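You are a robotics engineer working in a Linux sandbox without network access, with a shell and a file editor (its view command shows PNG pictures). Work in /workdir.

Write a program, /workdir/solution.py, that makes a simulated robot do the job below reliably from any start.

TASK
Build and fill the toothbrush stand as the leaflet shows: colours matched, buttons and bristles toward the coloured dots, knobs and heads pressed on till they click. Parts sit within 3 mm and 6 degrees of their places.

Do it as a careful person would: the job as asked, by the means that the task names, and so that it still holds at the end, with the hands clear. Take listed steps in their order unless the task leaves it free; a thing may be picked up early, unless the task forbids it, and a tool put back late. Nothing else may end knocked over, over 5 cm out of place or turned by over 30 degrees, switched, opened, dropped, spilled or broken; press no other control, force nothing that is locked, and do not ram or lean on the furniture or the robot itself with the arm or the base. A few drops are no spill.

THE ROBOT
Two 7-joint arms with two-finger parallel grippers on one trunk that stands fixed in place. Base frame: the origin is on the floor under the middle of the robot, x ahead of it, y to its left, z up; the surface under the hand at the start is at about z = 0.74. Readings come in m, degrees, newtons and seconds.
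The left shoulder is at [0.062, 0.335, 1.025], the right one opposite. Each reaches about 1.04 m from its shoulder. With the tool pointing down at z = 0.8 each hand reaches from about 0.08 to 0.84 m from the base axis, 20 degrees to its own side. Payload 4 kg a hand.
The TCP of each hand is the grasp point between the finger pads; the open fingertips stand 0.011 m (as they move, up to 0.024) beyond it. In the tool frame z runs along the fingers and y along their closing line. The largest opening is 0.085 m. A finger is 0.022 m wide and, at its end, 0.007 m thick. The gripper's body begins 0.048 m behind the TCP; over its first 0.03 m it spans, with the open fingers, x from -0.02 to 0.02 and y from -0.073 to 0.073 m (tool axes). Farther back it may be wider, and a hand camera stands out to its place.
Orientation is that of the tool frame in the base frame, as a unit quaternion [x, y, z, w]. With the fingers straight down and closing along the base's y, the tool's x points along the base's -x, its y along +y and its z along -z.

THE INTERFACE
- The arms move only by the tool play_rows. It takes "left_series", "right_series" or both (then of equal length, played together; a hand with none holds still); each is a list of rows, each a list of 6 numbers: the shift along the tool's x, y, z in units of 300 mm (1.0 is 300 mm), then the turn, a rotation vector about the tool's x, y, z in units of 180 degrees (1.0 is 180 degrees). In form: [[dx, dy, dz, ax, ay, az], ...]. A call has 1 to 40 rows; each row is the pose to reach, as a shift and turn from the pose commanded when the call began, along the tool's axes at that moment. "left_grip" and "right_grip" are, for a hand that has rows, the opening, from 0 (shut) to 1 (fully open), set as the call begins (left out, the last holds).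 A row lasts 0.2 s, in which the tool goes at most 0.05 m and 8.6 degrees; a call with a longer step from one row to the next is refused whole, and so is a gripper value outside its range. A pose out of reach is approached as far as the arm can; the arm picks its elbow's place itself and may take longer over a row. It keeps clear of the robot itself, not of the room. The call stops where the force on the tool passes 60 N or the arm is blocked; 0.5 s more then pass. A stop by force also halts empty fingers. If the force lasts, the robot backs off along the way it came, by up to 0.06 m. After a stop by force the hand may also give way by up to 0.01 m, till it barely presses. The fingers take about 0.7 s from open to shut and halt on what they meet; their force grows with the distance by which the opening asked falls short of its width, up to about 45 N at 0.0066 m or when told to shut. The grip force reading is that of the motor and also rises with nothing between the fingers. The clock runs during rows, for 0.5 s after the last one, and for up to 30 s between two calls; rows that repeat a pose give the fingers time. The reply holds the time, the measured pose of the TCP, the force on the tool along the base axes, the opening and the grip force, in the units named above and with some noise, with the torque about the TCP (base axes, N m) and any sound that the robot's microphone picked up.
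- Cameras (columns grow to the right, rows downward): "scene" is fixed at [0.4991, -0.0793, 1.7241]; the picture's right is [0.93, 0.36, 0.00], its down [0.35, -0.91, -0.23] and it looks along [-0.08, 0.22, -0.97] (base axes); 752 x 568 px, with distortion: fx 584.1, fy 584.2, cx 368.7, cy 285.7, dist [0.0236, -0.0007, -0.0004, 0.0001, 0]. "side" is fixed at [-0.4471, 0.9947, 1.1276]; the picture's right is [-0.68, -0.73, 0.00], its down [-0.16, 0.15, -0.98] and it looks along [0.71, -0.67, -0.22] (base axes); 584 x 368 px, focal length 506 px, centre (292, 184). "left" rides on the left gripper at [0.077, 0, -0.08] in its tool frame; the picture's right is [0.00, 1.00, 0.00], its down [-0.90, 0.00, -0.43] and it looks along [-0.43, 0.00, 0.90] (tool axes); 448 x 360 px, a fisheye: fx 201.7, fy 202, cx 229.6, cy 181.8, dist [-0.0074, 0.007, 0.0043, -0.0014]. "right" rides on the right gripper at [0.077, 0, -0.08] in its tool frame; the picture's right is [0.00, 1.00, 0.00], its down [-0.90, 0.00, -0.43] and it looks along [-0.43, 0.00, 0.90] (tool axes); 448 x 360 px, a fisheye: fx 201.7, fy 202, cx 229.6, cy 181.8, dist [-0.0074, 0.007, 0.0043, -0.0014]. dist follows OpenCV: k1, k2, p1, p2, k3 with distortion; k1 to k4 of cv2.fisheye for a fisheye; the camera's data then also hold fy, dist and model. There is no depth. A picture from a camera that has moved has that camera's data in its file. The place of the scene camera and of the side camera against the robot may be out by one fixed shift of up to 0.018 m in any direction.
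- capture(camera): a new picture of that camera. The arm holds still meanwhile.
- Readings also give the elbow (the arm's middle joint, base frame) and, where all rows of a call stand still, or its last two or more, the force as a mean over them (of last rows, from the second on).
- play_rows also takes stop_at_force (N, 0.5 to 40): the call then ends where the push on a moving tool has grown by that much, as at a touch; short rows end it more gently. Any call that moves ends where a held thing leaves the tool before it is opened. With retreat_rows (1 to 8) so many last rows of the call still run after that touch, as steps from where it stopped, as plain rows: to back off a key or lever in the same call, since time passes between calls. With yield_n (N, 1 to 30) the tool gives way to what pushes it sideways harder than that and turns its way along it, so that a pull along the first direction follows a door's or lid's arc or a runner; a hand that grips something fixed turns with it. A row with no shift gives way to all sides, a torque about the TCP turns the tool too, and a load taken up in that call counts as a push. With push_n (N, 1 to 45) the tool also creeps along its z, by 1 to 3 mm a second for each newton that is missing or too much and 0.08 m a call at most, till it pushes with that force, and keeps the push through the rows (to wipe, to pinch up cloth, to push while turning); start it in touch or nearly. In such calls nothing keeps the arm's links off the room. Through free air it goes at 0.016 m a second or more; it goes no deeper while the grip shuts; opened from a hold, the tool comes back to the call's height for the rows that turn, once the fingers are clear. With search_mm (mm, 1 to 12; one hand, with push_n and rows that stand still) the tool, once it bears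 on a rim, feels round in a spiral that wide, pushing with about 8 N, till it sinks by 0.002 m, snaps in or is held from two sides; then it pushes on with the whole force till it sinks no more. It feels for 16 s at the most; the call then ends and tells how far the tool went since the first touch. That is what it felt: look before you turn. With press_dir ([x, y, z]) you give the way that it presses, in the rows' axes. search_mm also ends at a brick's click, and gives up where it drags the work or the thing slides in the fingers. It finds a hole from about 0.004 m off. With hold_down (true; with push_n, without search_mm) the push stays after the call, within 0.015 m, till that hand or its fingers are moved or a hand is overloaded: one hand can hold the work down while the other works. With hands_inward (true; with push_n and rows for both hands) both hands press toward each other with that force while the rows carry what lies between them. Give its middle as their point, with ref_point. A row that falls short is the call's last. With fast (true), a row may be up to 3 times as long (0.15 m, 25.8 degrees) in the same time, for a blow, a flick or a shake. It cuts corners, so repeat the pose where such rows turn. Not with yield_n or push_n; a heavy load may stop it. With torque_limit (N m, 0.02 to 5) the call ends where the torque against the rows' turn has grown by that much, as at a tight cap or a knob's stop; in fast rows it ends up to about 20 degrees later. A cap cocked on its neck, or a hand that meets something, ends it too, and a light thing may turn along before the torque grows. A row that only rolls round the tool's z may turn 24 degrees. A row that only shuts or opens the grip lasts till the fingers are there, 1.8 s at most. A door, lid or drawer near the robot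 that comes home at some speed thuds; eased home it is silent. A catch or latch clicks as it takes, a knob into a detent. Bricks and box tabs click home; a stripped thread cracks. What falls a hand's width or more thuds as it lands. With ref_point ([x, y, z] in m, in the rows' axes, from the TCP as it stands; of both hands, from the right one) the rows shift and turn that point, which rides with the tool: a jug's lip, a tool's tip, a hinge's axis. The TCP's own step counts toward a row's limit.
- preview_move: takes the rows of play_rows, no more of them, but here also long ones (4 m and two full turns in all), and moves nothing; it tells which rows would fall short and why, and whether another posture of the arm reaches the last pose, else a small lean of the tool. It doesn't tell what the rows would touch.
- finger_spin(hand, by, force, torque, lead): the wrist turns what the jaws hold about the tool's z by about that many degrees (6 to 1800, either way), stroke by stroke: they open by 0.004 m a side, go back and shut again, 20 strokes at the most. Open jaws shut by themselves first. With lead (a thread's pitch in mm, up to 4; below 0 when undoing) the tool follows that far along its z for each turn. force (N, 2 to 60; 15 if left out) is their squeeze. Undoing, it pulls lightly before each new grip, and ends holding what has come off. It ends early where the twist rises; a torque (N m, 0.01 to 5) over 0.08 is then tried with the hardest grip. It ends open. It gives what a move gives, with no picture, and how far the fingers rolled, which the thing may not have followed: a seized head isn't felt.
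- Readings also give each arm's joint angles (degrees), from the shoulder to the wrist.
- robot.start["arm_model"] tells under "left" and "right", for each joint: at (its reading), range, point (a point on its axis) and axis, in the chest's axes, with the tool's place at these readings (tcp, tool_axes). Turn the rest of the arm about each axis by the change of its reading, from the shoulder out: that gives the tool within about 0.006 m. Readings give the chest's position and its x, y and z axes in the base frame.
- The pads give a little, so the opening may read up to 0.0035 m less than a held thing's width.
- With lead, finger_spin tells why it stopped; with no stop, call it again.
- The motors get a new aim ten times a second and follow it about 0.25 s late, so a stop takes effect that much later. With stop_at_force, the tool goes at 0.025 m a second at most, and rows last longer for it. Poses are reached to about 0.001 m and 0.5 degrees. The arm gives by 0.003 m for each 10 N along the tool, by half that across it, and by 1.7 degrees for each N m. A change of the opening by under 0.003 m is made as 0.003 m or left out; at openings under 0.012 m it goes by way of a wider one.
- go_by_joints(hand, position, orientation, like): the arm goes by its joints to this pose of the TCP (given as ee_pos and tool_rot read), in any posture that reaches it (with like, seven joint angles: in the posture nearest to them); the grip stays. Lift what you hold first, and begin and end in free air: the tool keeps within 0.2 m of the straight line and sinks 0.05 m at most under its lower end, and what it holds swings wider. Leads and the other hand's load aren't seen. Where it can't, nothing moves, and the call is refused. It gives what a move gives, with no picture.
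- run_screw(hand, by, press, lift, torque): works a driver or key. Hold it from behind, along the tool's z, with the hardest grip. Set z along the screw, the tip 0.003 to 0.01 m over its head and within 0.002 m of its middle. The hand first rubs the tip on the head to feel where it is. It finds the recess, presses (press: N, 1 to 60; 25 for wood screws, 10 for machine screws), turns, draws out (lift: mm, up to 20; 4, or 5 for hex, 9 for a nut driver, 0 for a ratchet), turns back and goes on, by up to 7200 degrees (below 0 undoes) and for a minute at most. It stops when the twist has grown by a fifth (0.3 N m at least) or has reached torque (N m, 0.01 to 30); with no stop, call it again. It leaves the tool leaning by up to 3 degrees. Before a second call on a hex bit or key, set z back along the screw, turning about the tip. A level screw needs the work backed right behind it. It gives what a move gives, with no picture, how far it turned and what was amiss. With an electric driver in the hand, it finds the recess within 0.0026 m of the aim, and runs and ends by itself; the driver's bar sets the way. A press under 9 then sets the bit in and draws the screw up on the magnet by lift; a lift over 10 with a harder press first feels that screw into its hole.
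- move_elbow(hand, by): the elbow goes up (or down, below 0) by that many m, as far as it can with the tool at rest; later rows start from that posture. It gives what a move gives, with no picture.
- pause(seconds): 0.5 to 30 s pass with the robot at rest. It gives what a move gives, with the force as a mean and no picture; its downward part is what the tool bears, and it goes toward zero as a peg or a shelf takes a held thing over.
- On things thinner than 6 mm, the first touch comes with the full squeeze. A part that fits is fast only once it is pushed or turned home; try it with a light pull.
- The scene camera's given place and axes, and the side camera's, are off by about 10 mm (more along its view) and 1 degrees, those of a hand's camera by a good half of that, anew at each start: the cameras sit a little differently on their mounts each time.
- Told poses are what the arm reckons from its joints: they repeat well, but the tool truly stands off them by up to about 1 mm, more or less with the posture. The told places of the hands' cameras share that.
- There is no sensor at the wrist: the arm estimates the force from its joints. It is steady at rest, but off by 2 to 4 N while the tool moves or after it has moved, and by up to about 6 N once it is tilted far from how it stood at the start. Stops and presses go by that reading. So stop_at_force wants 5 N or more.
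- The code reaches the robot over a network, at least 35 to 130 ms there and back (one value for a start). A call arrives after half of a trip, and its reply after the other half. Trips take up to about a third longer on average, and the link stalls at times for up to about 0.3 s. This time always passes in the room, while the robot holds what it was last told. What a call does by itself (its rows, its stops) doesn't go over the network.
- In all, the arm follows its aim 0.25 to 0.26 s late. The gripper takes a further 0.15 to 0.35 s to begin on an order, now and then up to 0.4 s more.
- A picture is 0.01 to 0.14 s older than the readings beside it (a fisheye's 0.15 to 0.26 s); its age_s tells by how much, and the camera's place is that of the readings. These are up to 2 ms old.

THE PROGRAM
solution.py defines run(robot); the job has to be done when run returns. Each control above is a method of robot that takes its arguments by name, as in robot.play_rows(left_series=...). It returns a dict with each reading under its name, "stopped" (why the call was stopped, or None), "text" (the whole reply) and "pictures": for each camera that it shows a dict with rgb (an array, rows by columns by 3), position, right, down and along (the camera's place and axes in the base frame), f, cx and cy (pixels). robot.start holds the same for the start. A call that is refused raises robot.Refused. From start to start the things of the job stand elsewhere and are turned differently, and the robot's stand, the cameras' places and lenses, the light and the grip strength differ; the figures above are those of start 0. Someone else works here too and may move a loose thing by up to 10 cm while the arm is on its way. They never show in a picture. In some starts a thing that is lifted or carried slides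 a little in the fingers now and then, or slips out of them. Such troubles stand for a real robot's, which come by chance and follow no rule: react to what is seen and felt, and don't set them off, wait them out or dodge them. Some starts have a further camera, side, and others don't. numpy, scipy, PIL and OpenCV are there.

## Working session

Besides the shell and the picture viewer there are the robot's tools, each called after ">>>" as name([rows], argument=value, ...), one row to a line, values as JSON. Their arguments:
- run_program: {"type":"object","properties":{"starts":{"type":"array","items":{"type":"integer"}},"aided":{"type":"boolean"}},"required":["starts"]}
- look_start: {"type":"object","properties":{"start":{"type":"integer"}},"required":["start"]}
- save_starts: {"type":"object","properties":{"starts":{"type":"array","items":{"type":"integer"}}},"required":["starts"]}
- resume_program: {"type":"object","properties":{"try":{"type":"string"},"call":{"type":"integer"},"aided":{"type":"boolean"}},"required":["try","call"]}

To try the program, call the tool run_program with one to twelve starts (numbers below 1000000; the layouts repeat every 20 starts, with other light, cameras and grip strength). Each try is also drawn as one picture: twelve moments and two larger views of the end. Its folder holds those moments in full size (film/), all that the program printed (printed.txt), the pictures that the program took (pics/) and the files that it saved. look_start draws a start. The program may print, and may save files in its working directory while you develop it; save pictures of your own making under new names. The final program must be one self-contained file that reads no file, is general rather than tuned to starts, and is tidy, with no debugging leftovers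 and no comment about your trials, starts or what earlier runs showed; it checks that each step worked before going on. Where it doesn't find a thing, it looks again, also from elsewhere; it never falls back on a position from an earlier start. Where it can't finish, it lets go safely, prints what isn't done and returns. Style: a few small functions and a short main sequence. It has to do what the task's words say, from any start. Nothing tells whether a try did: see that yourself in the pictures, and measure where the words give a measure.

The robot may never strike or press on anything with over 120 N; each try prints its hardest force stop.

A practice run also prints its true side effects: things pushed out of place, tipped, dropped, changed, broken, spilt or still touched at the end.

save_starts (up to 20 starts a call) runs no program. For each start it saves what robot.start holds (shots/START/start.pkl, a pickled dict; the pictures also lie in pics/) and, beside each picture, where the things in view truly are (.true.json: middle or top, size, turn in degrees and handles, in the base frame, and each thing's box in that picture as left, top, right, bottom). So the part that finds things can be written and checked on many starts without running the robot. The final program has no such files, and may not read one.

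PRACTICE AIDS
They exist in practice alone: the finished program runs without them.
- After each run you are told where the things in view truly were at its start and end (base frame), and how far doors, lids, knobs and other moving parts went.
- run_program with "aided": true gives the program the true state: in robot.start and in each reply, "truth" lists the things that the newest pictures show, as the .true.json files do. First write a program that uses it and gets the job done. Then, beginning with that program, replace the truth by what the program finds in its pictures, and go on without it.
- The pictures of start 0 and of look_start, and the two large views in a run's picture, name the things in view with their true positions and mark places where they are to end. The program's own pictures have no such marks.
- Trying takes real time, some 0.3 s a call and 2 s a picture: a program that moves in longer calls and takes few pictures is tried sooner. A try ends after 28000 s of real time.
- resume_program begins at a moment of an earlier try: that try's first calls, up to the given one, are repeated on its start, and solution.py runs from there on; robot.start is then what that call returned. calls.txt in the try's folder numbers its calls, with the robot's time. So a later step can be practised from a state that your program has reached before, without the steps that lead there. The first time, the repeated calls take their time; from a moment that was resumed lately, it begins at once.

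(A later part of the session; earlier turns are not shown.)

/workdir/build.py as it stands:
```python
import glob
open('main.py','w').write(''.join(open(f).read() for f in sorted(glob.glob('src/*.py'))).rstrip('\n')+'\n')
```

```bash
cd /workdir && python build.py && wc -l main.py && cat src/a_head.py src/b_view.py src/c_base.py
```

```text
1133 main.py
"""Build and fill the toothbrush stand, guided by the two hand cameras."""
import itertools
from collections import namedtuple

import cv2
import numpy as np
from numpy.linalg import inv, norm
from scipy.optimize import least_squares
from scipy.spatial import cKDTree
from scipy.spatial.transform import Rotation

MM = 1e-3
TABLE = 0.74
UP = np.array([0.0, 0.0, 1.0])
COLOURS = ("red", "green", "blue", "purple")
# Middle and half width of each hue in degrees, and its least saturation.
HUES = {"red": (2, 20, 0.3), "wood": (36, 13, 0.2), "yellow": (52, 9, 0.45), "green": (118, 42, 0.2),
        "teal": (178, 25, 0.25), "blue": (222, 22, 0.25), "purple": (270, 28, 0.2)}


class Trouble(Exception):
    """A step did not work."""


class Blocked(Trouble):
    """No hand can take a part to where it is to go."""


# ------------------------------------------------------------------ geometry
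# A pose is a 4 x 4 matrix. Angles are in degrees.

def wrap(angle, period=360):
    return (angle + period / 2) % period - period / 2


def unit(v):
    return v / (norm(v, axis=-1, keepdims=True) + 1e-12)


def bearing(v):
    return np.degrees(np.arctan2(v[1], v[0]))


def rigid(position, rotation):
    pose = np.eye(4)
    pose[:3, :3], pose[:3, 3] = rotation.as_matrix(), position
    return pose


def upright(position=(0, 0, 0), yaw=0):
    return rigid(position, Rotation.from_euler("z", yaw, degrees=True))


def raised(pose, by):
    return upright(by * UP) @ pose


def nudged(pose, x, pivot):
    """The pose after a shift x[:3] and a turn x[3:] in the axes of the pivot."""
    return pivot @ rigid(x[:3], Rotation.from_rotvec(x[3:], degrees=True)) @ inv(pivot) @ pose


def apply(pose, points):
    return points @ pose[:3, :3].T + pose[:3, 3]


def spot_of(pose):
    return pose[:3, 3]


def yaw_of(pose):
    return bearing(pose[:3, 0])


def grid(middle, half, step):
    x, y = (np.linspace(-h, h, round(2 * h / step) + 1) for h in np.broadcast_to(half, 2))
    return np.stack(np.broadcast_arrays(x[:, None], y, 0.0), -1).reshape(-1, 3) + middle


# ------------------------------------------------------------------ pictures

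class View:
    """A hand camera's picture, with the pose of the camera and of the fingers."""

    def __init__(self, picture, mount, gains, hand, opening):
        self.rgb = picture["rgb"].astype(np.float32) * gains.astype(np.float32)
        axes = np.array([picture[k] for k in ("right", "down", "along")]).T
        self.told = rigid(picture["position"], Rotation.from_matrix(axes))
        self.focal = np.array([picture["f"], picture["fy"]], np.float32)
        self.centre = np.array([picture["cx"], picture["cy"]], np.float32)
        self.dist = np.array([*picture["dist"][::-1], 1], np.float32)
        self.hand, self.maps = hand, {}
        self.remount(mount)
        rows, columns = np.indices(self.rgb.shape[:2])
        self.free = (rows > 3) & (np.hypot(columns - picture["cx"], rows - picture["cy"]) < 1.04 * picture["f"])
        boxes = [itertools.product((x0, x1), side * np.linspace(y0, y1, 4), np.linspace(z0, z1, 4))
                 for side in (-1, 1) for x0, x1, y0, y1, z0, z1 in hand_boxes(opening)[:4]]
        self.free = self.free_of([apply(hand, np.array(list(box)) * MM) for box in boxes])

    def remount(self, mount):
        """Correct the camera's told pose by a shift and a turn in its own axes."""
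        pose = nudged(self.told, mount, self.told)
        self.eye, self.axes = spot_of(pose), pose[:3, :3]

    def project(self, points):
        q = (points - self.eye.astype(points.dtype)) @ self.axes.astype(points.dtype)
        off = np.hypot(q[..., 0], q[..., 1]) + 1e-9
        angle = np.arctan2(off, q[..., 2])
        return q[..., :2] * (angle * np.polyval(self.dist, angle * angle) / off)[..., None] * self.focal + self.centre

    def free_of(self, bodies):
        """The mask of the usable pixels that none of the bodies covers; each is given by points on it."""
        free = self.free.astype(np.uint8)
        for points in bodies:
            cv2.fillConvexPoly(free, cv2.convexHull(self.project(points).round().astype(np.int32)), 0)
        return free

    def shows(self, pixels, bodies=()):
        free = self.free_of(bodies) if bodies else self.free
        return sample(free, pixels.reshape(len(pixels), -1, 2), cv2.INTER_NEAREST).reshape(pixels.shape[:-1])

    def map(self, name):
        """How strongly each pixel has a colour; for "white" only differences count."""
        if name not in self.maps:
            smooth = cv2.GaussianBlur(self.rgb, (0, 0), 0.6) + 4
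            hue, saturation, _ = cv2.split(cv2.cvtColor(smooth, cv2.COLOR_RGB2HSV))
            if name == "white":
                self.maps[name] = 2.2 * np.log(np.maximum(smooth.min(2), 45)) - 3 * np.maximum(saturation, 0.12)
            else:
                middle, width, least = HUES[name]
                self.maps[name] = (np.clip(3 * (1 - abs(wrap(hue - middle)) / width), 0, 1)
                                   * np.clip(2 * saturation / least - 1, 0, 1))
        return self.maps[name]


def sample(image, pixels, how=cv2.INTER_LINEAR):
    return cv2.remap(image, pixels.astype(np.float32), None, how, borderMode=cv2.BORDER_REPLICATE)


def white_balance(picture):
    """Channel gains that make the table grey."""
    pixels = picture["rgb"][20:200, 100:350].reshape(-1, 3).astype(float)
    grey = np.median(pixels[(np.ptp(pixels, axis=1) < 0.25 * pixels.max(1)) & (pixels.max(1) > 40)], axis=0)
    return grey.mean() / grey


def hand_boxes(opening):
    """The bulk of one half of the hand as boxes (x0, x1, y0, y1, z0, z1), in mm in the tool's frame."""
    gap = opening / MM / 2
    tip = np.interp(gap, [10, 19, 27.5, 35, 42.5], [24, 23, 20.5, 16.5, 11])
    wide = min(gap + 38, 74)
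    return np.array([[-11, 11, gap, gap + 9, -13, tip], [-11, 11, gap, gap + 20, -13, -2], [-14, 14, gap, wide, -50, -12],
                     [-20, 20, 0, wide, -83, -48], [0, 101, 0, 25, -115, -78], [-56, 79, 0, 46, -330, -83]])


# Rough search. A probe is a colour, a point that has it and a point nearby that has not, in mm.

def contrast(view, probes, spots, yaw):
    """How well the probes fit at each spot, and what share of them the picture shows.

    Their x axis has the given yaw or, without one, points away from the camera.
    """
    ahead = unit((spots - view.eye) * [1, 1, 0]) if yaw is None else np.tile(upright(yaw=yaw)[:3, 0], (len(spots), 1))
    frames = np.stack([ahead, np.cross(UP, ahead), np.broadcast_to(UP, ahead.shape)], 1).astype(np.float32)
    score, seen = 0, 0
    for colour in sorted({probe[0] for probe in probes}):
        pairs = np.array([probe[1:] for probe in probes if probe[0] == colour], np.float32) * MM
        inner, outer = (view.project(spots.astype(np.float32)[:, None] + pairs[:, k] @ frames) for k in (0, 1))
        shown = view.shows(inner) & view.shows(outer)
        step = sample(view.map(colour), inner) - sample(view.map(colour), outer)
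        score, seen = score + (np.clip(step, -0.5, 1) * shown).sum(1), seen + shown.sum(1)
    return score / len(probes), seen / len(probes)


def rate(views, probes, spots, yaw=None):
    """The probes' mean fit at each spot, over the pictures that show it."""
    if not len(spots):
        return np.zeros(0)
    chunks = np.array_split(spots, len(spots) // 8000 + 1)
    score, seen = np.hstack([np.sum([contrast(v, probes, chunk, yaw) for v in views], 0) for chunk in chunks])
    return score / (np.maximum(seen, 0.8) + 0.1 * (len(views) - 1))


def peaks(spots, scores, count, apart):
    """The indices of the best spots, best first."""
    scores, found = scores.copy(), []
    for _ in range(count):
        found.append(scores.argmax())
        scores[norm(spots - spots[found[-1]], axis=1) < apart] = -1
    return found


def best_poses(views, probes, spots, yaws=(None,), count=1):
    """The upright poses at which the probes fit best, each with its score."""
    if not len(spots):
        return []
    scores = np.array([rate(views, probes, spots, yaw) for yaw in yaws])
    return [(upright(spots[k], yaws[scores[:, k].argmax()] or 0), scores[:, k].max())
            for k in peaks(spots, scores.max(0), count, 0.007)]


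def disc_probes(colour, inner, outer, height, count=8):
    return [(colour, (inner * np.cos(a), inner * np.sin(a), height), (outer * np.cos(a), outer * np.sin(a), height))
            for a in np.arange(count) * 2 * np.pi / count]


def rod_probes(colour, inner, outer, *heights):
    return [(colour, (0, side * inner, h), (0, side * outer, h)) for h in heights for side in (-1, 1)]


def end_probes(colour, inner, outer, height):
    """Probes across the far rim of a top or, with radii below zero, the near rim of a foot."""
    return [(colour, (x * inner, y * inner, height), (x * outer, y * outer, height))
            for x, y in ((0.8, -0.6), (1, 0), (0.8, 0.6))]


# Fine fit. An outline is an array of rows (point, tangent), in mm.

def ring(radius, height, middle=(0, 0), facing=0, span=360, count=24):
    a = np.radians(facing + span * ((np.arange(count) + 0.5) / count - 0.5))
    c, s = np.cos(a), np.sin(a)
    return np.column_stack([middle[0] + radius * c, middle[1] + radius * s, height + 0 * a, -s, c, 0 * a])


def arc(eye, radius, height, count=8):
    """The half of a ring toward the eye or, with a radius below zero, away from it."""
    return ring(radius, height, facing=bearing(eye), span=140, count=count)


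def badge(x, height, radius, facing=0, span=360, count=10):
    """A ring that stands upright across the x axis."""
    return ring(radius, x, (0, height), facing, span, count)[:, [2, 0, 1, 5, 3, 4]]


def line(start, end, count=8):
    start, end = np.array(start, float), np.array(end, float)
    share = np.linspace(0.12, 0.88, count)[:, None]
    return np.hstack([start + share * (end - start), np.tile(unit(end - start), (count, 1))])


def rectangle(half_x, half_y, height, count=6):
    corners = [(x * half_x, y * half_y, height) for x, y in ((1, 1), (-1, 1), (-1, -1), (1, -1))]
    return np.vstack([line(corners[k - 1], corners[k], count) for k in range(4)])


def flanks(eye, *profile):
    """The two sides of a round shaft with this profile of (radius, height) pairs, as seen from eye."""
    rows = []
    for low, high in zip(profile, profile[1:]):
        spread = np.degrees(np.arccos(min(1, low[0] / np.hypot(*eye[:2]))))
        for side in (upright(yaw=bearing(eye) + a) for a in (-spread, spread)):
            rows.append(line(*(apply(side, np.array([r, 0, h])) for r, h in (low, high)), 4))
    return np.vstack(rows)


def posed(outline, pose):
    return apply(pose, outline[:, :3] * MM), outline[:, 3:] @ pose[:3, :3].T


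def find_edges(view, points, tangents, reach):
    """For each point the nearest strong edge across the tangent: its pixel, normal, weight and visibility."""
    pixels = view.project(points)
    normals = unit(view.project(points + 1e-4 * tangents) - pixels) @ [[0, 1], [-1, 0]]
    steps = np.arange(-reach - 1, reach + 1.01, 0.25)
    profile = sample(view.rgb, pixels[:, None] + steps[:, None] * normals[:, None], cv2.INTER_CUBIC)
    slope = norm(profile[:, 6:] - profile[:, :-6], axis=2) / (profile.mean((1, 2))[:, None] + 40)
    before, here, after = slope[:, :-2], slope[:, 1:-1], slope[:, 2:]
    steps = steps[4:-4]
    merit = here * (here >= before) * (here >= after) * np.exp(-0.5 * (steps / reach) ** 2)
    best = np.arange(len(points)), merit.argmax(1)
    shift = steps[best[1]] + 0.125 * (before[best] - after[best]) / (before[best] - 2 * here[best] + after[best] - 1e-9)
    weights = np.clip(merit[best] / 0.15 - 0.3, 0, 1)
    return pixels + np.clip(shift, -reach, reach)[:, None] * normals, normals, weights, view.shows(pixels)


def fit_edges(views, model, guess, spread, reaches=(3, 2, 1.5)):
    """Move a model onto the pictures' edges. model(view, x) gives points and tangents.

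    spread tells how far each parameter may be from its guess. Returns the parameters and the
    share of the visible outline that then lies on an edge.
    """
    guess, spread = np.array(guess, float), np.array(spread, float)
    x = guess

    def misses(x):
        return np.concatenate([((v.project(model(v, x)[0]) - pixels) * normals).sum(1)
                               for v, (pixels, normals, _, _) in zip(views, found)])

    def residuals(x, scale):
        robust = scale * np.arctan(misses(x) * weights * shown / scale)
        return np.r_[robust, 0.4 * (x - guess) / spread]

    for reach in reaches:
        found = [find_edges(v, *model(v, x), reach) for v in views]
        weights, shown = (np.concatenate([f[k] for f in found]) for k in (2, 3))
        x = least_squares(residuals, x, x_scale=spread, max_nfev=8, args=(0.35 * reach,)).x
    return x, ((abs(misses(x)) < 0.9) * weights * shown).sum() / max(shown.sum(), 0.4 * len(shown))


def fit_pose(views, outline, guess, spread, pivot=None, reaches=(3, 2, 1.5)):
    """Fit the pose of outline(eye); spread is in mm and degrees, in the axes of the pivot."""
    pivot = guess if pivot is None else pivot
    lines = {view: outline(apply(inv(guess), view.eye) / MM) for view in views}
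    x, support = fit_edges(views, lambda view, x: posed(lines[view], nudged(guess, x, pivot)), np.zeros(6),
                           np.multiply(spread, [MM, MM, MM, 1, 1, 1]), reaches)
    return nudged(guess, x, pivot), support


def agreement(view, outline, poses):
    """How well an outline lies on a picture's edges at each of these poses."""
    points, tangents = (rows @ poses[:, :3, :3].transpose(0, 2, 1) for rows in (outline[:, :3] * MM, outline[:, 3:]))
    pixels = view.project(points + poses[:, None, :3, 3])
    normals = unit(view.project(points + poses[:, None, :3, 3] + 1e-4 * tangents) - pixels) @ [[0, 1], [-1, 0]]
    inner, outer = (sample(view.rgb, pixels + side * normals) for side in (-0.8, 0.8))
    return (np.tanh(6 * norm(inner - outer, axis=2) / ((inner + outer).mean(2) + 80)) * view.shows(pixels)).mean(1)


# ------------------------------------------------------------------ the base and the leaflet
# The base's frame, in mm: origin in the middle of its top, x toward the back, y along it.

BASE_HEIGHT = 0.018
STATIONS = (-78, -26, 26, 78)
POST_SITES = (128, -128)
FRONT_X, DOT_X, BACK_X = -30.6, 8, 36
FRONT_POCKETS = {"beaker": (85, 26.25), "timer": (-80, 15.9), "tube": (0, 15.1)}
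DOTS = np.array([[DOT_X, y, 0, 0, 0, 0] for y in STATIONS])
BASE_MARKS = np.vstack([ring(5.6, 0.9, (DOT_X, y), count=16) for y in STATIONS]
                       + [ring(radius, 0, (FRONT_X, y)) for y, radius in FRONT_POCKETS.values()]
                       + [rectangle(66.5, 149, 0, 10) + [0.6, 0, 0, 0, 0, 0]]
                       + [ring(19.9, 0, (BACK_X, y)) for y in STATIONS])


def row_pose(dots):
    """A pose in the middle of a row of dots, with its y along them and toward the left."""
    along = np.linalg.svd(dots - dots.mean(0))[2][0]
    return upright(dots.mean(0), wrap(bearing(along) - 90, 180))


def dot_rows(view, middle, half, step):
    """What may be the row of four dots in the wood, as one picture shows it; the likeliest first."""
    def misfit(row):
        dots = spots[row]
        ideal = apply(row_pose(dots), np.outer(STATIONS, [0, MM, 0]))
        return norm(dots - ideal, axis=1).max() + 0.012 * (1 - scores[row].min())

    spots = grid([*middle[:2], TABLE + BASE_HEIGHT], half, step)
    scores = rate([view], disc_probes("wood", 9, 0, 0, 6) + disc_probes("wood", 18, 2, 0, 6), spots)
    holes = sorted(peaks(spots, scores, 14, 0.02), key=lambda k: spots[k, 1])
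    rows = sorted(map(list, itertools.combinations(holes, 4)), key=misfit)
    return [spots[row] for row in rows[:4] if misfit(row) < 0.013]


def base_in(view, middle):
    """The base's rough pose, where a picture shows its dots and its edges round that spot; else None."""
    for dots in dot_rows(view, middle, (0.25, 0.35), 0.003):
        base = row_pose(dots) @ upright([-DOT_X * MM, 0, 0])
        if fit_pose([view], lambda eye: BASE_MARKS, base, (3, 3, 4, 0.5, 0.5, 2))[1] > 0.5:
            return base
    return None


def read_stations(views, base):
    """Each colour's place along the base."""
    dots = apply(base, DOTS[:, :3] * MM)
    scores = {colour: rate(views, disc_probes(colour, 2, 9, 0), dots) for colour in COLOURS}
    order = max(itertools.permutations(COLOURS), key=lambda order: sum(scores[c][k] for k, c in enumerate(order)))
    return dict(zip(order, STATIONS))


def calibrate(views, base):
    """Solve the camera's mount and the base's pose from several pictures of the bare base; None if they disagree."""
    def model(view, x, outline):
        view.remount(x[:6])
        return posed(outline, upright(x[6:9], x[9]))

    def misses(x):
        return np.ravel([view.project(model(view, x, DOTS)[0]) - pixels for view, pixels in seen])

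    seen = [(view, view.project(dots)) for view in views for dots in dot_rows(view, spot_of(base), (0.07, 0.12), 0.001)[:1]]
    if len(seen) < 4:
        return None
    guess = np.r_[np.zeros(6), spot_of(base), yaw_of(base)]
    spread = np.array([0.005] * 3 + [0.6] * 3 + [0.01, 0.01, 0.005, 2])
    x = least_squares(lambda x: np.r_[misses(x), (x - guess) / spread], guess, loss="soft_l1", x_scale=spread).x
    x, support = fit_edges([view for view, _ in seen], lambda view, x: model(view, x, BASE_MARKS), x, spread)
    for view in views:
        view.remount(x[:6])
    return (x[:6], upright(x[6:9], x[9])) if support > 0.5 else None


def on_leaflet(share, y):
    """The point of the leaning leaflet at that share of its height, in mm from the middle of its foot."""
    return 159 * share, y, 6 + 256 * share


def find_leaflet(views, base):
    """The pose of the leaflet's foot, or None where none stands behind the base."""
    probes = [("white", on_leaflet(0.05, y), (-16, y, 0)) for y in np.linspace(-190, 190, 6)]
    probes += [("white", on_leaflet(share, 198 * side), on_leaflet(share, 226 * side))
               for share in (0.1, 0.3, 0.5, 0.7) for side in (-1, 1)]
    spots = grid([*spot_of(base)[:2] + [0.27, 0], TABLE], (0.15, 0.35), 0.01)
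    pose, score = best_poses(views, probes, spots, range(-40, 41, 4))[0]
    edges = np.vstack([line(on_leaflet(0, -210), on_leaflet(0, 210), 16)]
                      + [line(on_leaflet(0, y), on_leaflet(0.7, y)) for y in (-210, 210)])
    return fit_pose(views, lambda eye: edges, pose, (8, 8, 1, 1, 2, 3), reaches=(6, 3))[0] if score > 0.3 else None
```

```bash
cd /workdir && cat src/d_parts.py src/e_arm.py
```

```text
# ------------------------------------------------------------------ the parts
# Each in its own frame, in mm: origin in the middle of its foot, z up, its face toward -x.
#
# steps: its bulk as (radius, height) pairs. rest, rack: the heights of its foot and of its rack at the start.
# pinch, depth: the pads take it at that height, so far beyond the TCP. width: between the pads.
# grips: the hand's yaws that suit it. period: the turn after which it is as good as before.
# seat: the height of its foot over the base's top. lead: how far above the seat it first meets the stand.
# slack: so near to its seat it is surely on its way in.

Kind = namedtuple("Kind", "steps rest rack pinch depth width grips period seat lead slack")
ANY = range(-180, 180, 15)
KINDS = {
    "cup": Kind([(19, 22)], 0, 0, 17.5, 19, 38, ANY, 15, -10, 10, 5),
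    "post": Kind([(14, 82), (6, 104)], 4, 14, 67, 9, 22, (-180, -90, 0, 90), 90, -10, 10, 5),
    "rail": Kind([(147, 10)], 0, 0, 7, 19, 44, (-90, 90), 180, 72, 22, 5),
    "knob": Kind([(13, 21)], 0, 0, 13, 18, 26, ANY, 15, 82, 12, 7),
    "handle": Kind([(13, 118), (11, 133), (8, 141), (2, 158)], 4, 34, 106, 16, 26, range(-40, 41, 10), 360, -5.5, 88, 5),
    "head": Kind([(10, 75)], 9, 8, 68, 4, 13, (0, 180), 360, 134.5, 18, 11),
    "beaker": Kind([(28, 72)], 0, 0, 70, 8, 55, ANY, 15, -10, 10, 5),
    "timer": Kind([(15, 80)], 0, 0, 74, -4, 30, ANY, 15, -10, 10, 5),
    "tube": Kind([(20, 110)], 0, 0, 105, -7, 40, (0, 180), 360, -10, 10, 5),
}


class Part:
    def __init__(self, name, colour=None):
        self.name, self.colour, self.kind = name, colour, KINDS[name]
        self.pose = self.site = None
        self.held, self.placed, self.loose, self.failed = False, False, name in ("knob", "head"), []

    def __str__(self):
        return f"{self.colour} {self.name}" if self.colour else self.name

    def bulk(self, pose=None):
        """Points on its upper surface and round its foot."""
        pose = self.pose if pose is None else pose
        if self.name == "rail":
            return apply(pose, grid([0, 0, 10], (22, 145), 10) * MM)
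        steps = [(self.kind.steps[0][0], 0), *self.kind.steps]
        return posed(np.vstack([ring(r * share, h, count=int(4 + r * share)) for r, h in steps for share in (0.4, 1)]), pose)[0]

    def probes(self):
        colour = self.colour
        return {
            "cup": rod_probes(colour, 14, 24, 3, 19) + end_probes(colour, 14, 24, 22) + end_probes(colour, -14, -24, 0),
            "post": rod_probes("wood", 5, 18, 62, 78) + rod_probes("wood", 0, 13, 100) + end_probes("wood", 0, 12, 102),
            "rail": ([("wood", (16 * side, y, 10), (30 * side, y, 10)) for y in (-135, -52, 52, 135) for side in (-1, 1)]
                     + [("wood", (x, 139 * side, 10), (x, 153 * side, 10)) for x in (-12, 12) for side in (-1, 1)]
                     + [("wood", (0, y + 26 * np.sign(y), 10), (0, y, 10)) for y in STATIONS]),
            "knob": disc_probes("white", 8, 19, 18),
            "handle": (rod_probes(colour, 7, 18, 45, 65, 85, 105) + rod_probes("white", 5, 14, 137)
                       + [(colour, (-12, y, 124), (0, y, 140)) for y in (-3, 3)]),
            "head": rod_probes(colour, 1, 10, 5, 14, 24) + end_probes(colour, -2, -11, 0) + rod_probes("white", 2, 14, 70),
            "beaker": disc_probes("white", 26, 32, 72, 10) + disc_probes("white", 26, 20, 72, 10),
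            "timer": disc_probes("yellow", 10, 21, 80) + end_probes("yellow", -10, -20, 2),
            "tube": (rod_probes("teal", 8, 19, 8, 30) + end_probes("teal", -9, -19, 1) + rod_probes("white", 0, 27, 70, 95)
                     + [("red", (-13, y, 18), (-9, y, 60)) for y in (-4, 4)]),
        }[self.name]

    def body(self, eye):
        """The outline that does not depend on the way it faces."""
        return np.vstack({
            "cup": lambda: [ring(19, 22), ring(15.6, 22), arc(eye, 18.3, 0)],
            "post": lambda: [ring(4.6, 104, count=12), flanks(eye, (6, 88), (6, 102))],
            "rail": lambda: [ring(14, 10, (0, y), count=16) for y in STATIONS] + [rectangle(22, 145, 10, 10)],
            "knob": lambda: [arc(eye, 13, 0), arc(eye, -11.3, 19, 10), flanks(eye, (13.2, 0), (13.2, 15))],
            "handle": lambda: [flanks(eye, (12.4, 40), (12.5, 80), (12.75, 105), (10.6, 132)), arc(eye, 10.6, 132),
                               arc(eye, -8, 140), flanks(eye, (2.2, 145), (2.2, 157)), arc(eye, -2.2, 157.3, 3)],
            "head": lambda: [flanks(eye, (6.8, 2), (6, 20), (3.4, 45)), arc(eye, 6.8, 0)],
            "beaker": lambda: [ring(27.5, 72), ring(24.3, 72), arc(eye, 24.9, 0), flanks(eye, (24.9, 0), (27, 60))],
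            "timer": lambda: [ring(14.8, 80), arc(eye, 14.8, 68), arc(eye, 14.8, 12.5), arc(eye, 14.8, 0)],
            "tube": lambda: [arc(eye, 13.6, 0, 14), arc(eye, 13.6, 19), flanks(eye, (13.6, 0), (13.6, 16))],
        }[self.name]())

    def marks(self, eye):
        """The outline that tells the way it faces, as far as it is seen from eye."""
        far = -np.sign(eye[0])
        rows = [np.empty((0, 6))]
        if self.name == "post":
            rows += [rectangle(10.5, 10.5, 82, 4)]
            for side in (upright(yaw=yaw) for yaw in range(0, 360, 90)):
                if apply(inv(side), eye)[0] > 14:
                    edges = [line((10.5, y, 12), (10.5, y, 82), 5) for y in (-10.5, 10.5)]
                    edges += [line((10.5, y - 1, 12), (10.5, y + 1, 12), 2) for y in (-8.7, 8.7)]
                    edges += [line((7, -6, 0), (7, 6, 0), 6)] * self.held
                    rows += [np.vstack(edges) @ np.kron(np.eye(2), side[:3, :3].T)]
        if self.name == "handle" and abs(wrap(bearing(eye) - 180)) < 65:
            rows += [badge(-12.4, 113.5, 5.2, count=12)]
        if self.name == "head":
            rows += [badge(-11.3, 66.3, 6.5, 90 * -far, 150, 5), badge(4.3, 66.3, 6.5, 90 * far, 150, 5)]
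            lean = unit(eye[1:] - [0, 66.3]) @ [[0, 6.5], [-6.5, 0]]
            rows += [line((-11.3, y, 66.3 + z), (4.3, y, 66.3 + z), 5) for y, z in (lean, -lean)]
        if self.name == "tube":
            rows += [line((1.6 * far, -20, 111.5), (1.6 * far, 20, 111.5), 12)]
            rows += [line((0, 20.3 * side, 104), (0, 18.5 * side, 78), 4) for side in (-1, 1)]
        return np.vstack(rows)

    def outline(self, eye):
        return np.vstack([self.body(eye), self.marks(eye)])


def face(views, part, pose):
    """The pose turned to where the part's marks best fit the pictures."""
    turns = [pose @ upright(yaw=yaw) for yaw in range(0, part.kind.period, 4)]
    if part.name == "handle":
        button = [(part.colour, plain, (-12.4, 0, 113.5)) for plain in ((-11.2, 0, 125), (-12.5, 0, 94))]
        signs = [sum(contrast(view, button, spot_of(pose)[None], yaw_of(turned))[0][0] - 0.2 for view in views
                     if abs(wrap(bearing(spot_of(pose) - view.eye) - yaw_of(turned))) < 60) for turned in turns]
        merits = sum(np.roll(signs, k) * (1 - abs(k) / 10) for k in range(-5, 6))
    else:
        merits = [sum(agreement(view, part.marks(apply(inv(turned), view.eye) / MM), turned[None])[0] for view in views)
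                  for turned in turns]
    pose = turns[np.argmax(merits)]
    if part.name == "tube":
        view = max(views, key=lambda v: abs(unit(apply(inv(pose), v.eye))[0]) / norm(v.eye - spot_of(pose)))
        if (apply(inv(pose), view.eye)[0] < 0) != shows_label(view, pose):
            pose = pose @ upright(yaw=180)
    return pose


def shows_label(view, pose):
    """Whether the side of the tube that is toward the camera bears print."""
    side = np.sign(apply(inv(pose), view.eye)[0])
    patch = np.array([[(side * (110 - h) / 6, y, h) for y in range(-9, 10)] for h in range(64, 92, 2)]) * MM
    light = sample(view.rgb[..., 0], view.project(apply(pose, patch))).mean(1)
    return np.ptp(light - np.linspace(light[0], light[-1], len(light))) > 0.12 * light.max()


def locate(views, part, spots, believed=None):
    """The part's pose at the best of these spots, or None where the pictures do not show it there."""
    probes, yaws = part.probes(), (None,)
    if part.name == "rail":
        spots, yaws = spots[rate(views, disc_probes("wood", 6, 45, 10), spots) > 0.15], range(-90, 90, 3)
    guesses = best_poses(views, probes, spots, yaws, 4)
    guesses = [pose for pose, score in guesses if score > max(0.27, 0.7 * guesses[0][1])]
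    found = []
    for pose in guesses + ([] if believed is None else [believed]):
        scores = [contrast(view, probes, spot_of(pose)[None], yaw_of(pose) if part.name == "rail" else None)[0][0] for view in views]
        best = [views[k] for k in np.argsort(scores)[-3:]]
        pose, support = fit_pose(best, part.body, pose, (3, 3, 0.1, 0.05, 0.05, 3 if part.name == "rail" else 0.01))
        for _ in range(2 * (part.name in ("post", "handle", "head", "tube"))):
            pose, support = fit_pose(best, part.outline, face(best, part, pose), (2, 2, 0.1, 0.05, 0.05, 5))
        if support > 0.4 and max(scores) > 0.15:
            found.append((support + 0.5 * np.mean(np.sort(scores)[-3:]), pose))
    return max(found, key=lambda f: f[0])[1] if found else None


# ------------------------------------------------------------------ the arms
# An aim is the TCP's place and its yaw, lean and roll from pointing straight down.

DOWN = Rotation.from_quat([0, 1, 0, 0])
PARK_JOINTS = [-12.5, 2, 0, 94.5, 0, 83.5, 122.5]
JOINT_GIVE = np.array([1.13e-3, 1.13e-3, 1.13e-3, 1.7e-3, 0, 0, 0])  # rad for each N m
SPANS = (0.245, 0.728)  # from the shoulder to the wrist
ERROR_MOST = np.array([0.008, 0.008, 0.008, 1, 1, 1])
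LOOSE_TOP, HIGH = TABLE + 0.115, TABLE + 0.32


def hand_pose(aim):
    return rigid(aim[:3], Rotation.from_euler("ZYX", aim[3:], degrees=True) * DOWN)


def wrist_of(hand):
    return spot_of(hand) - 0.309 * hand[:3, 2]


def headroom(spots, tops, hang, reach=0.1):
    """For each spot the TCP's height at which the hand, and what hangs from it, clear everything."""
    away = np.maximum(norm(spots[:, None, :2] - tops[:, :2], axis=2) - reach, 0)
    return np.maximum((tops[:, 2] - 2 * away).max(1), LOOSE_TOP) + 0.015 + hang


def clearance(hand, opening, points):
    """The least distance between the hand's bulk and the points."""
    x0, x1, _, y1, z0, z1 = hand_boxes(opening).T
    x, y, z = apply(inv(hand), points).T[..., None] / MM
    outside = np.maximum([np.maximum(x0 - x, x - x1), abs(y) - y1, np.maximum(z0 - z, z - z1)], 0)
    return norm(outside, axis=0).min(initial=100) * MM


class Arm:
    def __init__(self, robot, side):
        self.robot, self.side, self.sign = robot, side, 1 if side == "left" else -1
        self.shoulder = np.array([0.06, 0.33 * self.sign, 1.025])
        self.home = np.array([0.38, 0.4 * self.sign, 1.1, 70 * self.sign, 0, 0])
        self.reply, self.aim, self.calls = robot.start, self.home, 0
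        self.aim = self.aim_for(self.pose())
        self.mount, self.gains, self.clicked = np.zeros(6), None, False

    def reading(self, name):
        return self.reply[f"{self.side}_{name}"]

    def pose(self):
        return rigid(self.reading("ee_pos"), Rotation.from_quat(self.reading("tool_rot")))

    def holds(self):
        return self.reading("width") > 0.006 and self.reading("grasp_force") > 4

    def aim_for(self, hand):
        """The aim for a pose, with the yaw that lies within the wrist's range."""
        angles = (Rotation.from_matrix(hand[:3, :3]) * DOWN).as_euler("ZYX", degrees=True)
        middle = 0.9 * (bearing(wrist_of(hand) - self.shoulder) + 180 * self.sign) + 0.1 * self.aim[3]
        return np.r_[spot_of(hand), middle + wrap(angles[0] - middle), angles[1:]]

    def error(self):
        error = self.aim_for(self.pose()) - self.aim
        return np.r_[error[:3], wrap(error[3:])]

    def order(self, control, **arguments):
        try:
            return getattr(self.robot, control)(**arguments)
        except self.robot.Refused as refusal:
            raise Trouble(f"{control} is refused: {refusal}") from refusal

    def play(self, waypoints, opening=None, **options):
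        """Go through the waypoints. Rows count from the commanded pose, so its estimate is kept up to date."""
        aims = []
        for a, b in zip([self.aim, *waypoints], waypoints):
            count = int(max(norm(b[:3] - a[:3]) / 0.04, norm(b[3:] - a[3:]) / 7.5)) + 1
            aims += list(np.linspace(a, b, count + 1)[1:])
        if opening is not None:
            options[f"{self.side}_grip"] = min(1.0, opening / 0.085)
        for chunk in np.array_split(aims, len(aims) // 22 + 1):
            steps = [inv(hand_pose(self.aim)) @ hand_pose(aim) for aim in chunk]
            rows = [[*spot_of(step) / 0.3, *Rotation.from_matrix(step[:3, :3]).as_rotvec() / np.pi] for step in steps]
            self.reply, self.aim = self.order("play_rows", **{f"{self.side}_series": rows}, **options), chunk[-1]
            self.clicked |= "snap" in self.reply["text"]
            if self.reply["stopped"] or "out of reach" in self.reply["text"]:
                self.aim, self.calls = self.aim + self.error(), 1
                return
            if not options:
                self.calls += 1
                self.aim = self.aim + max(0.15, 1 / self.calls) * np.clip(self.error(), -ERROR_MOST, ERROR_MOST)

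    def go(self, *waypoints):
        """Move through free air."""
        self.play(waypoints)
        if self.reply["stopped"] or norm(spot_of(self.pose()) - waypoints[-1][:3]) > 0.008:
            raise Trouble(f"the {self.side} hand did not arrive: {self.reply['stopped'] or 'out of reach'}")

    def travel(self, hand, tops, hang=0.026, reach=0.1):
        """Go up, over everything on the way, and down to the pose; the way bends to stay within reach."""
        start, end = self.aim, self.aim_for(hand)
        path = np.linspace(start, end, int(max(norm(end[:2] - start[:2]) / 0.035, abs(end[3] - start[3]) / 30)) + 2)
        for _ in range(5):
            for aim in path[1:-1]:
                wrist = wrist_of(hand_pose(aim)) - self.shoulder
                aim[:2] += unit(wrist[:2]) * (np.clip(norm(wrist), SPANS[0] + 0.015, SPANS[1] - 0.015) - norm(wrist))
            heights = np.maximum(headroom(path, tops, hang, reach), path[:, 2])
            path[:, 2] = np.minimum(np.maximum.accumulate(heights), np.maximum.accumulate(heights[::-1])[::-1])
        self.go(*path, end)

    def rise(self, height):
        self.play([np.r_[self.aim[:2], max(self.aim[2], height), self.aim[3:]]])

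    def feel(self, hand, step=0.005):
        """Go slowly toward the pose until something is touched; returns by how much the hand stays above it."""
        end = self.aim_for(hand)
        self.play(np.linspace(self.aim, end, int(norm(end[:3] - self.aim[:3]) / step) + 2)[1:], stop_at_force=7)
        return self.pose()[2, 3] - hand[2, 3]

    def grip(self, opening):
        self.play([self.aim], opening)

    def give(self):
        """How the TCP shifts and turns for each newton that pushes it up."""
        model = self.robot.start["arm_model"][self.side]
        frame, axes, points = np.eye(4), [], []
        for axis, point, angle in zip(model["axis"], model["point"], np.subtract(self.reading("joint angles"), model["at"])):
            axes.append(frame[:3, :3] @ axis)
            points.append(apply(frame, np.array(point)))
            frame = frame @ nudged(np.eye(4), np.r_[0, 0, 0, np.multiply(axis, angle)], upright(point))
        jacobian = np.hstack([np.cross(axes, apply(frame, np.array(model["tcp"])) - points), axes]).T
        give = (jacobian * JOINT_GIVE) @ jacobian[2] + [0, 0, 0.3e-3, 0, 0, 0]
        return np.r_[give[:3], np.degrees(give[3:])]

    def press(self, most):
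        """Press straight down, harder and harder, until something clicks. The aim leans against the arm's give."""
        start, give = self.pose(), self.give()
        for force in [*range(10, most + 1, 5), 0]:
            if force == 0 or not self.clicked:
                hand = raised(start, self.pose()[2, 3] - start[2, 3])
                self.play([self.aim_for(nudged(hand, -give * force, upright(spot_of(hand))))], stop_at_force=40)

    def park(self):
        """Rise, go to the arm's own side and straighten its posture."""
        self.rise(HIGH)
        orientation = Rotation.from_matrix(hand_pose(self.home)[:3, :3]).as_quat()
        self.reply = self.order("go_by_joints", hand=self.side, position=list(self.home[:3]),
                                orientation=list(orientation), like=PARK_JOINTS)
        self.aim, self.calls = self.home, 3

    def look(self):
        self.reply = self.robot.pause(seconds=0.5)
        picture = self.robot.capture(camera=self.side)["pictures"][self.side]
        if self.gains is None:
            self.gains = white_balance(picture)
        return View(picture, self.mount, self.gains, self.pose(), self.reading("width"))

    def look_from(self, x, y, z, yaw=0, lean=0):
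        """Take a picture from there; the yaw counts toward the arm's own side and grows if the wrist needs it."""
        least = self.sign * bearing([x, y] - self.shoulder[:2]) + 20
        self.play([np.array([x, y, z, self.sign * max(yaw, least), lean, 0])])
        return self.look()

    def strain(self, hand, opening, points, height):
        """How awkward a pose and the rise from it to that height are; infinite where they cannot be done."""
        wrist = wrist_of(hand) - self.shoulder
        spans = norm([wrist, wrist + (height - hand[2, 3]) * UP], axis=1)
        room = min(spans.min() - SPANS[0], SPANS[1] - spans.max(), self.sign * hand[1, 3] + 0.24)
        gap = clearance(hand, opening, points) if room > 0 else 0
        if gap < 0.001:
            return np.inf
        twist = abs(wrap(yaw_of(hand) + 180 - bearing(wrist)))
        return 0.02 / min(room + 0.003, 0.08) + 0.02 / min(gap, 0.02) + max(0, 20 - twist) / 5
```

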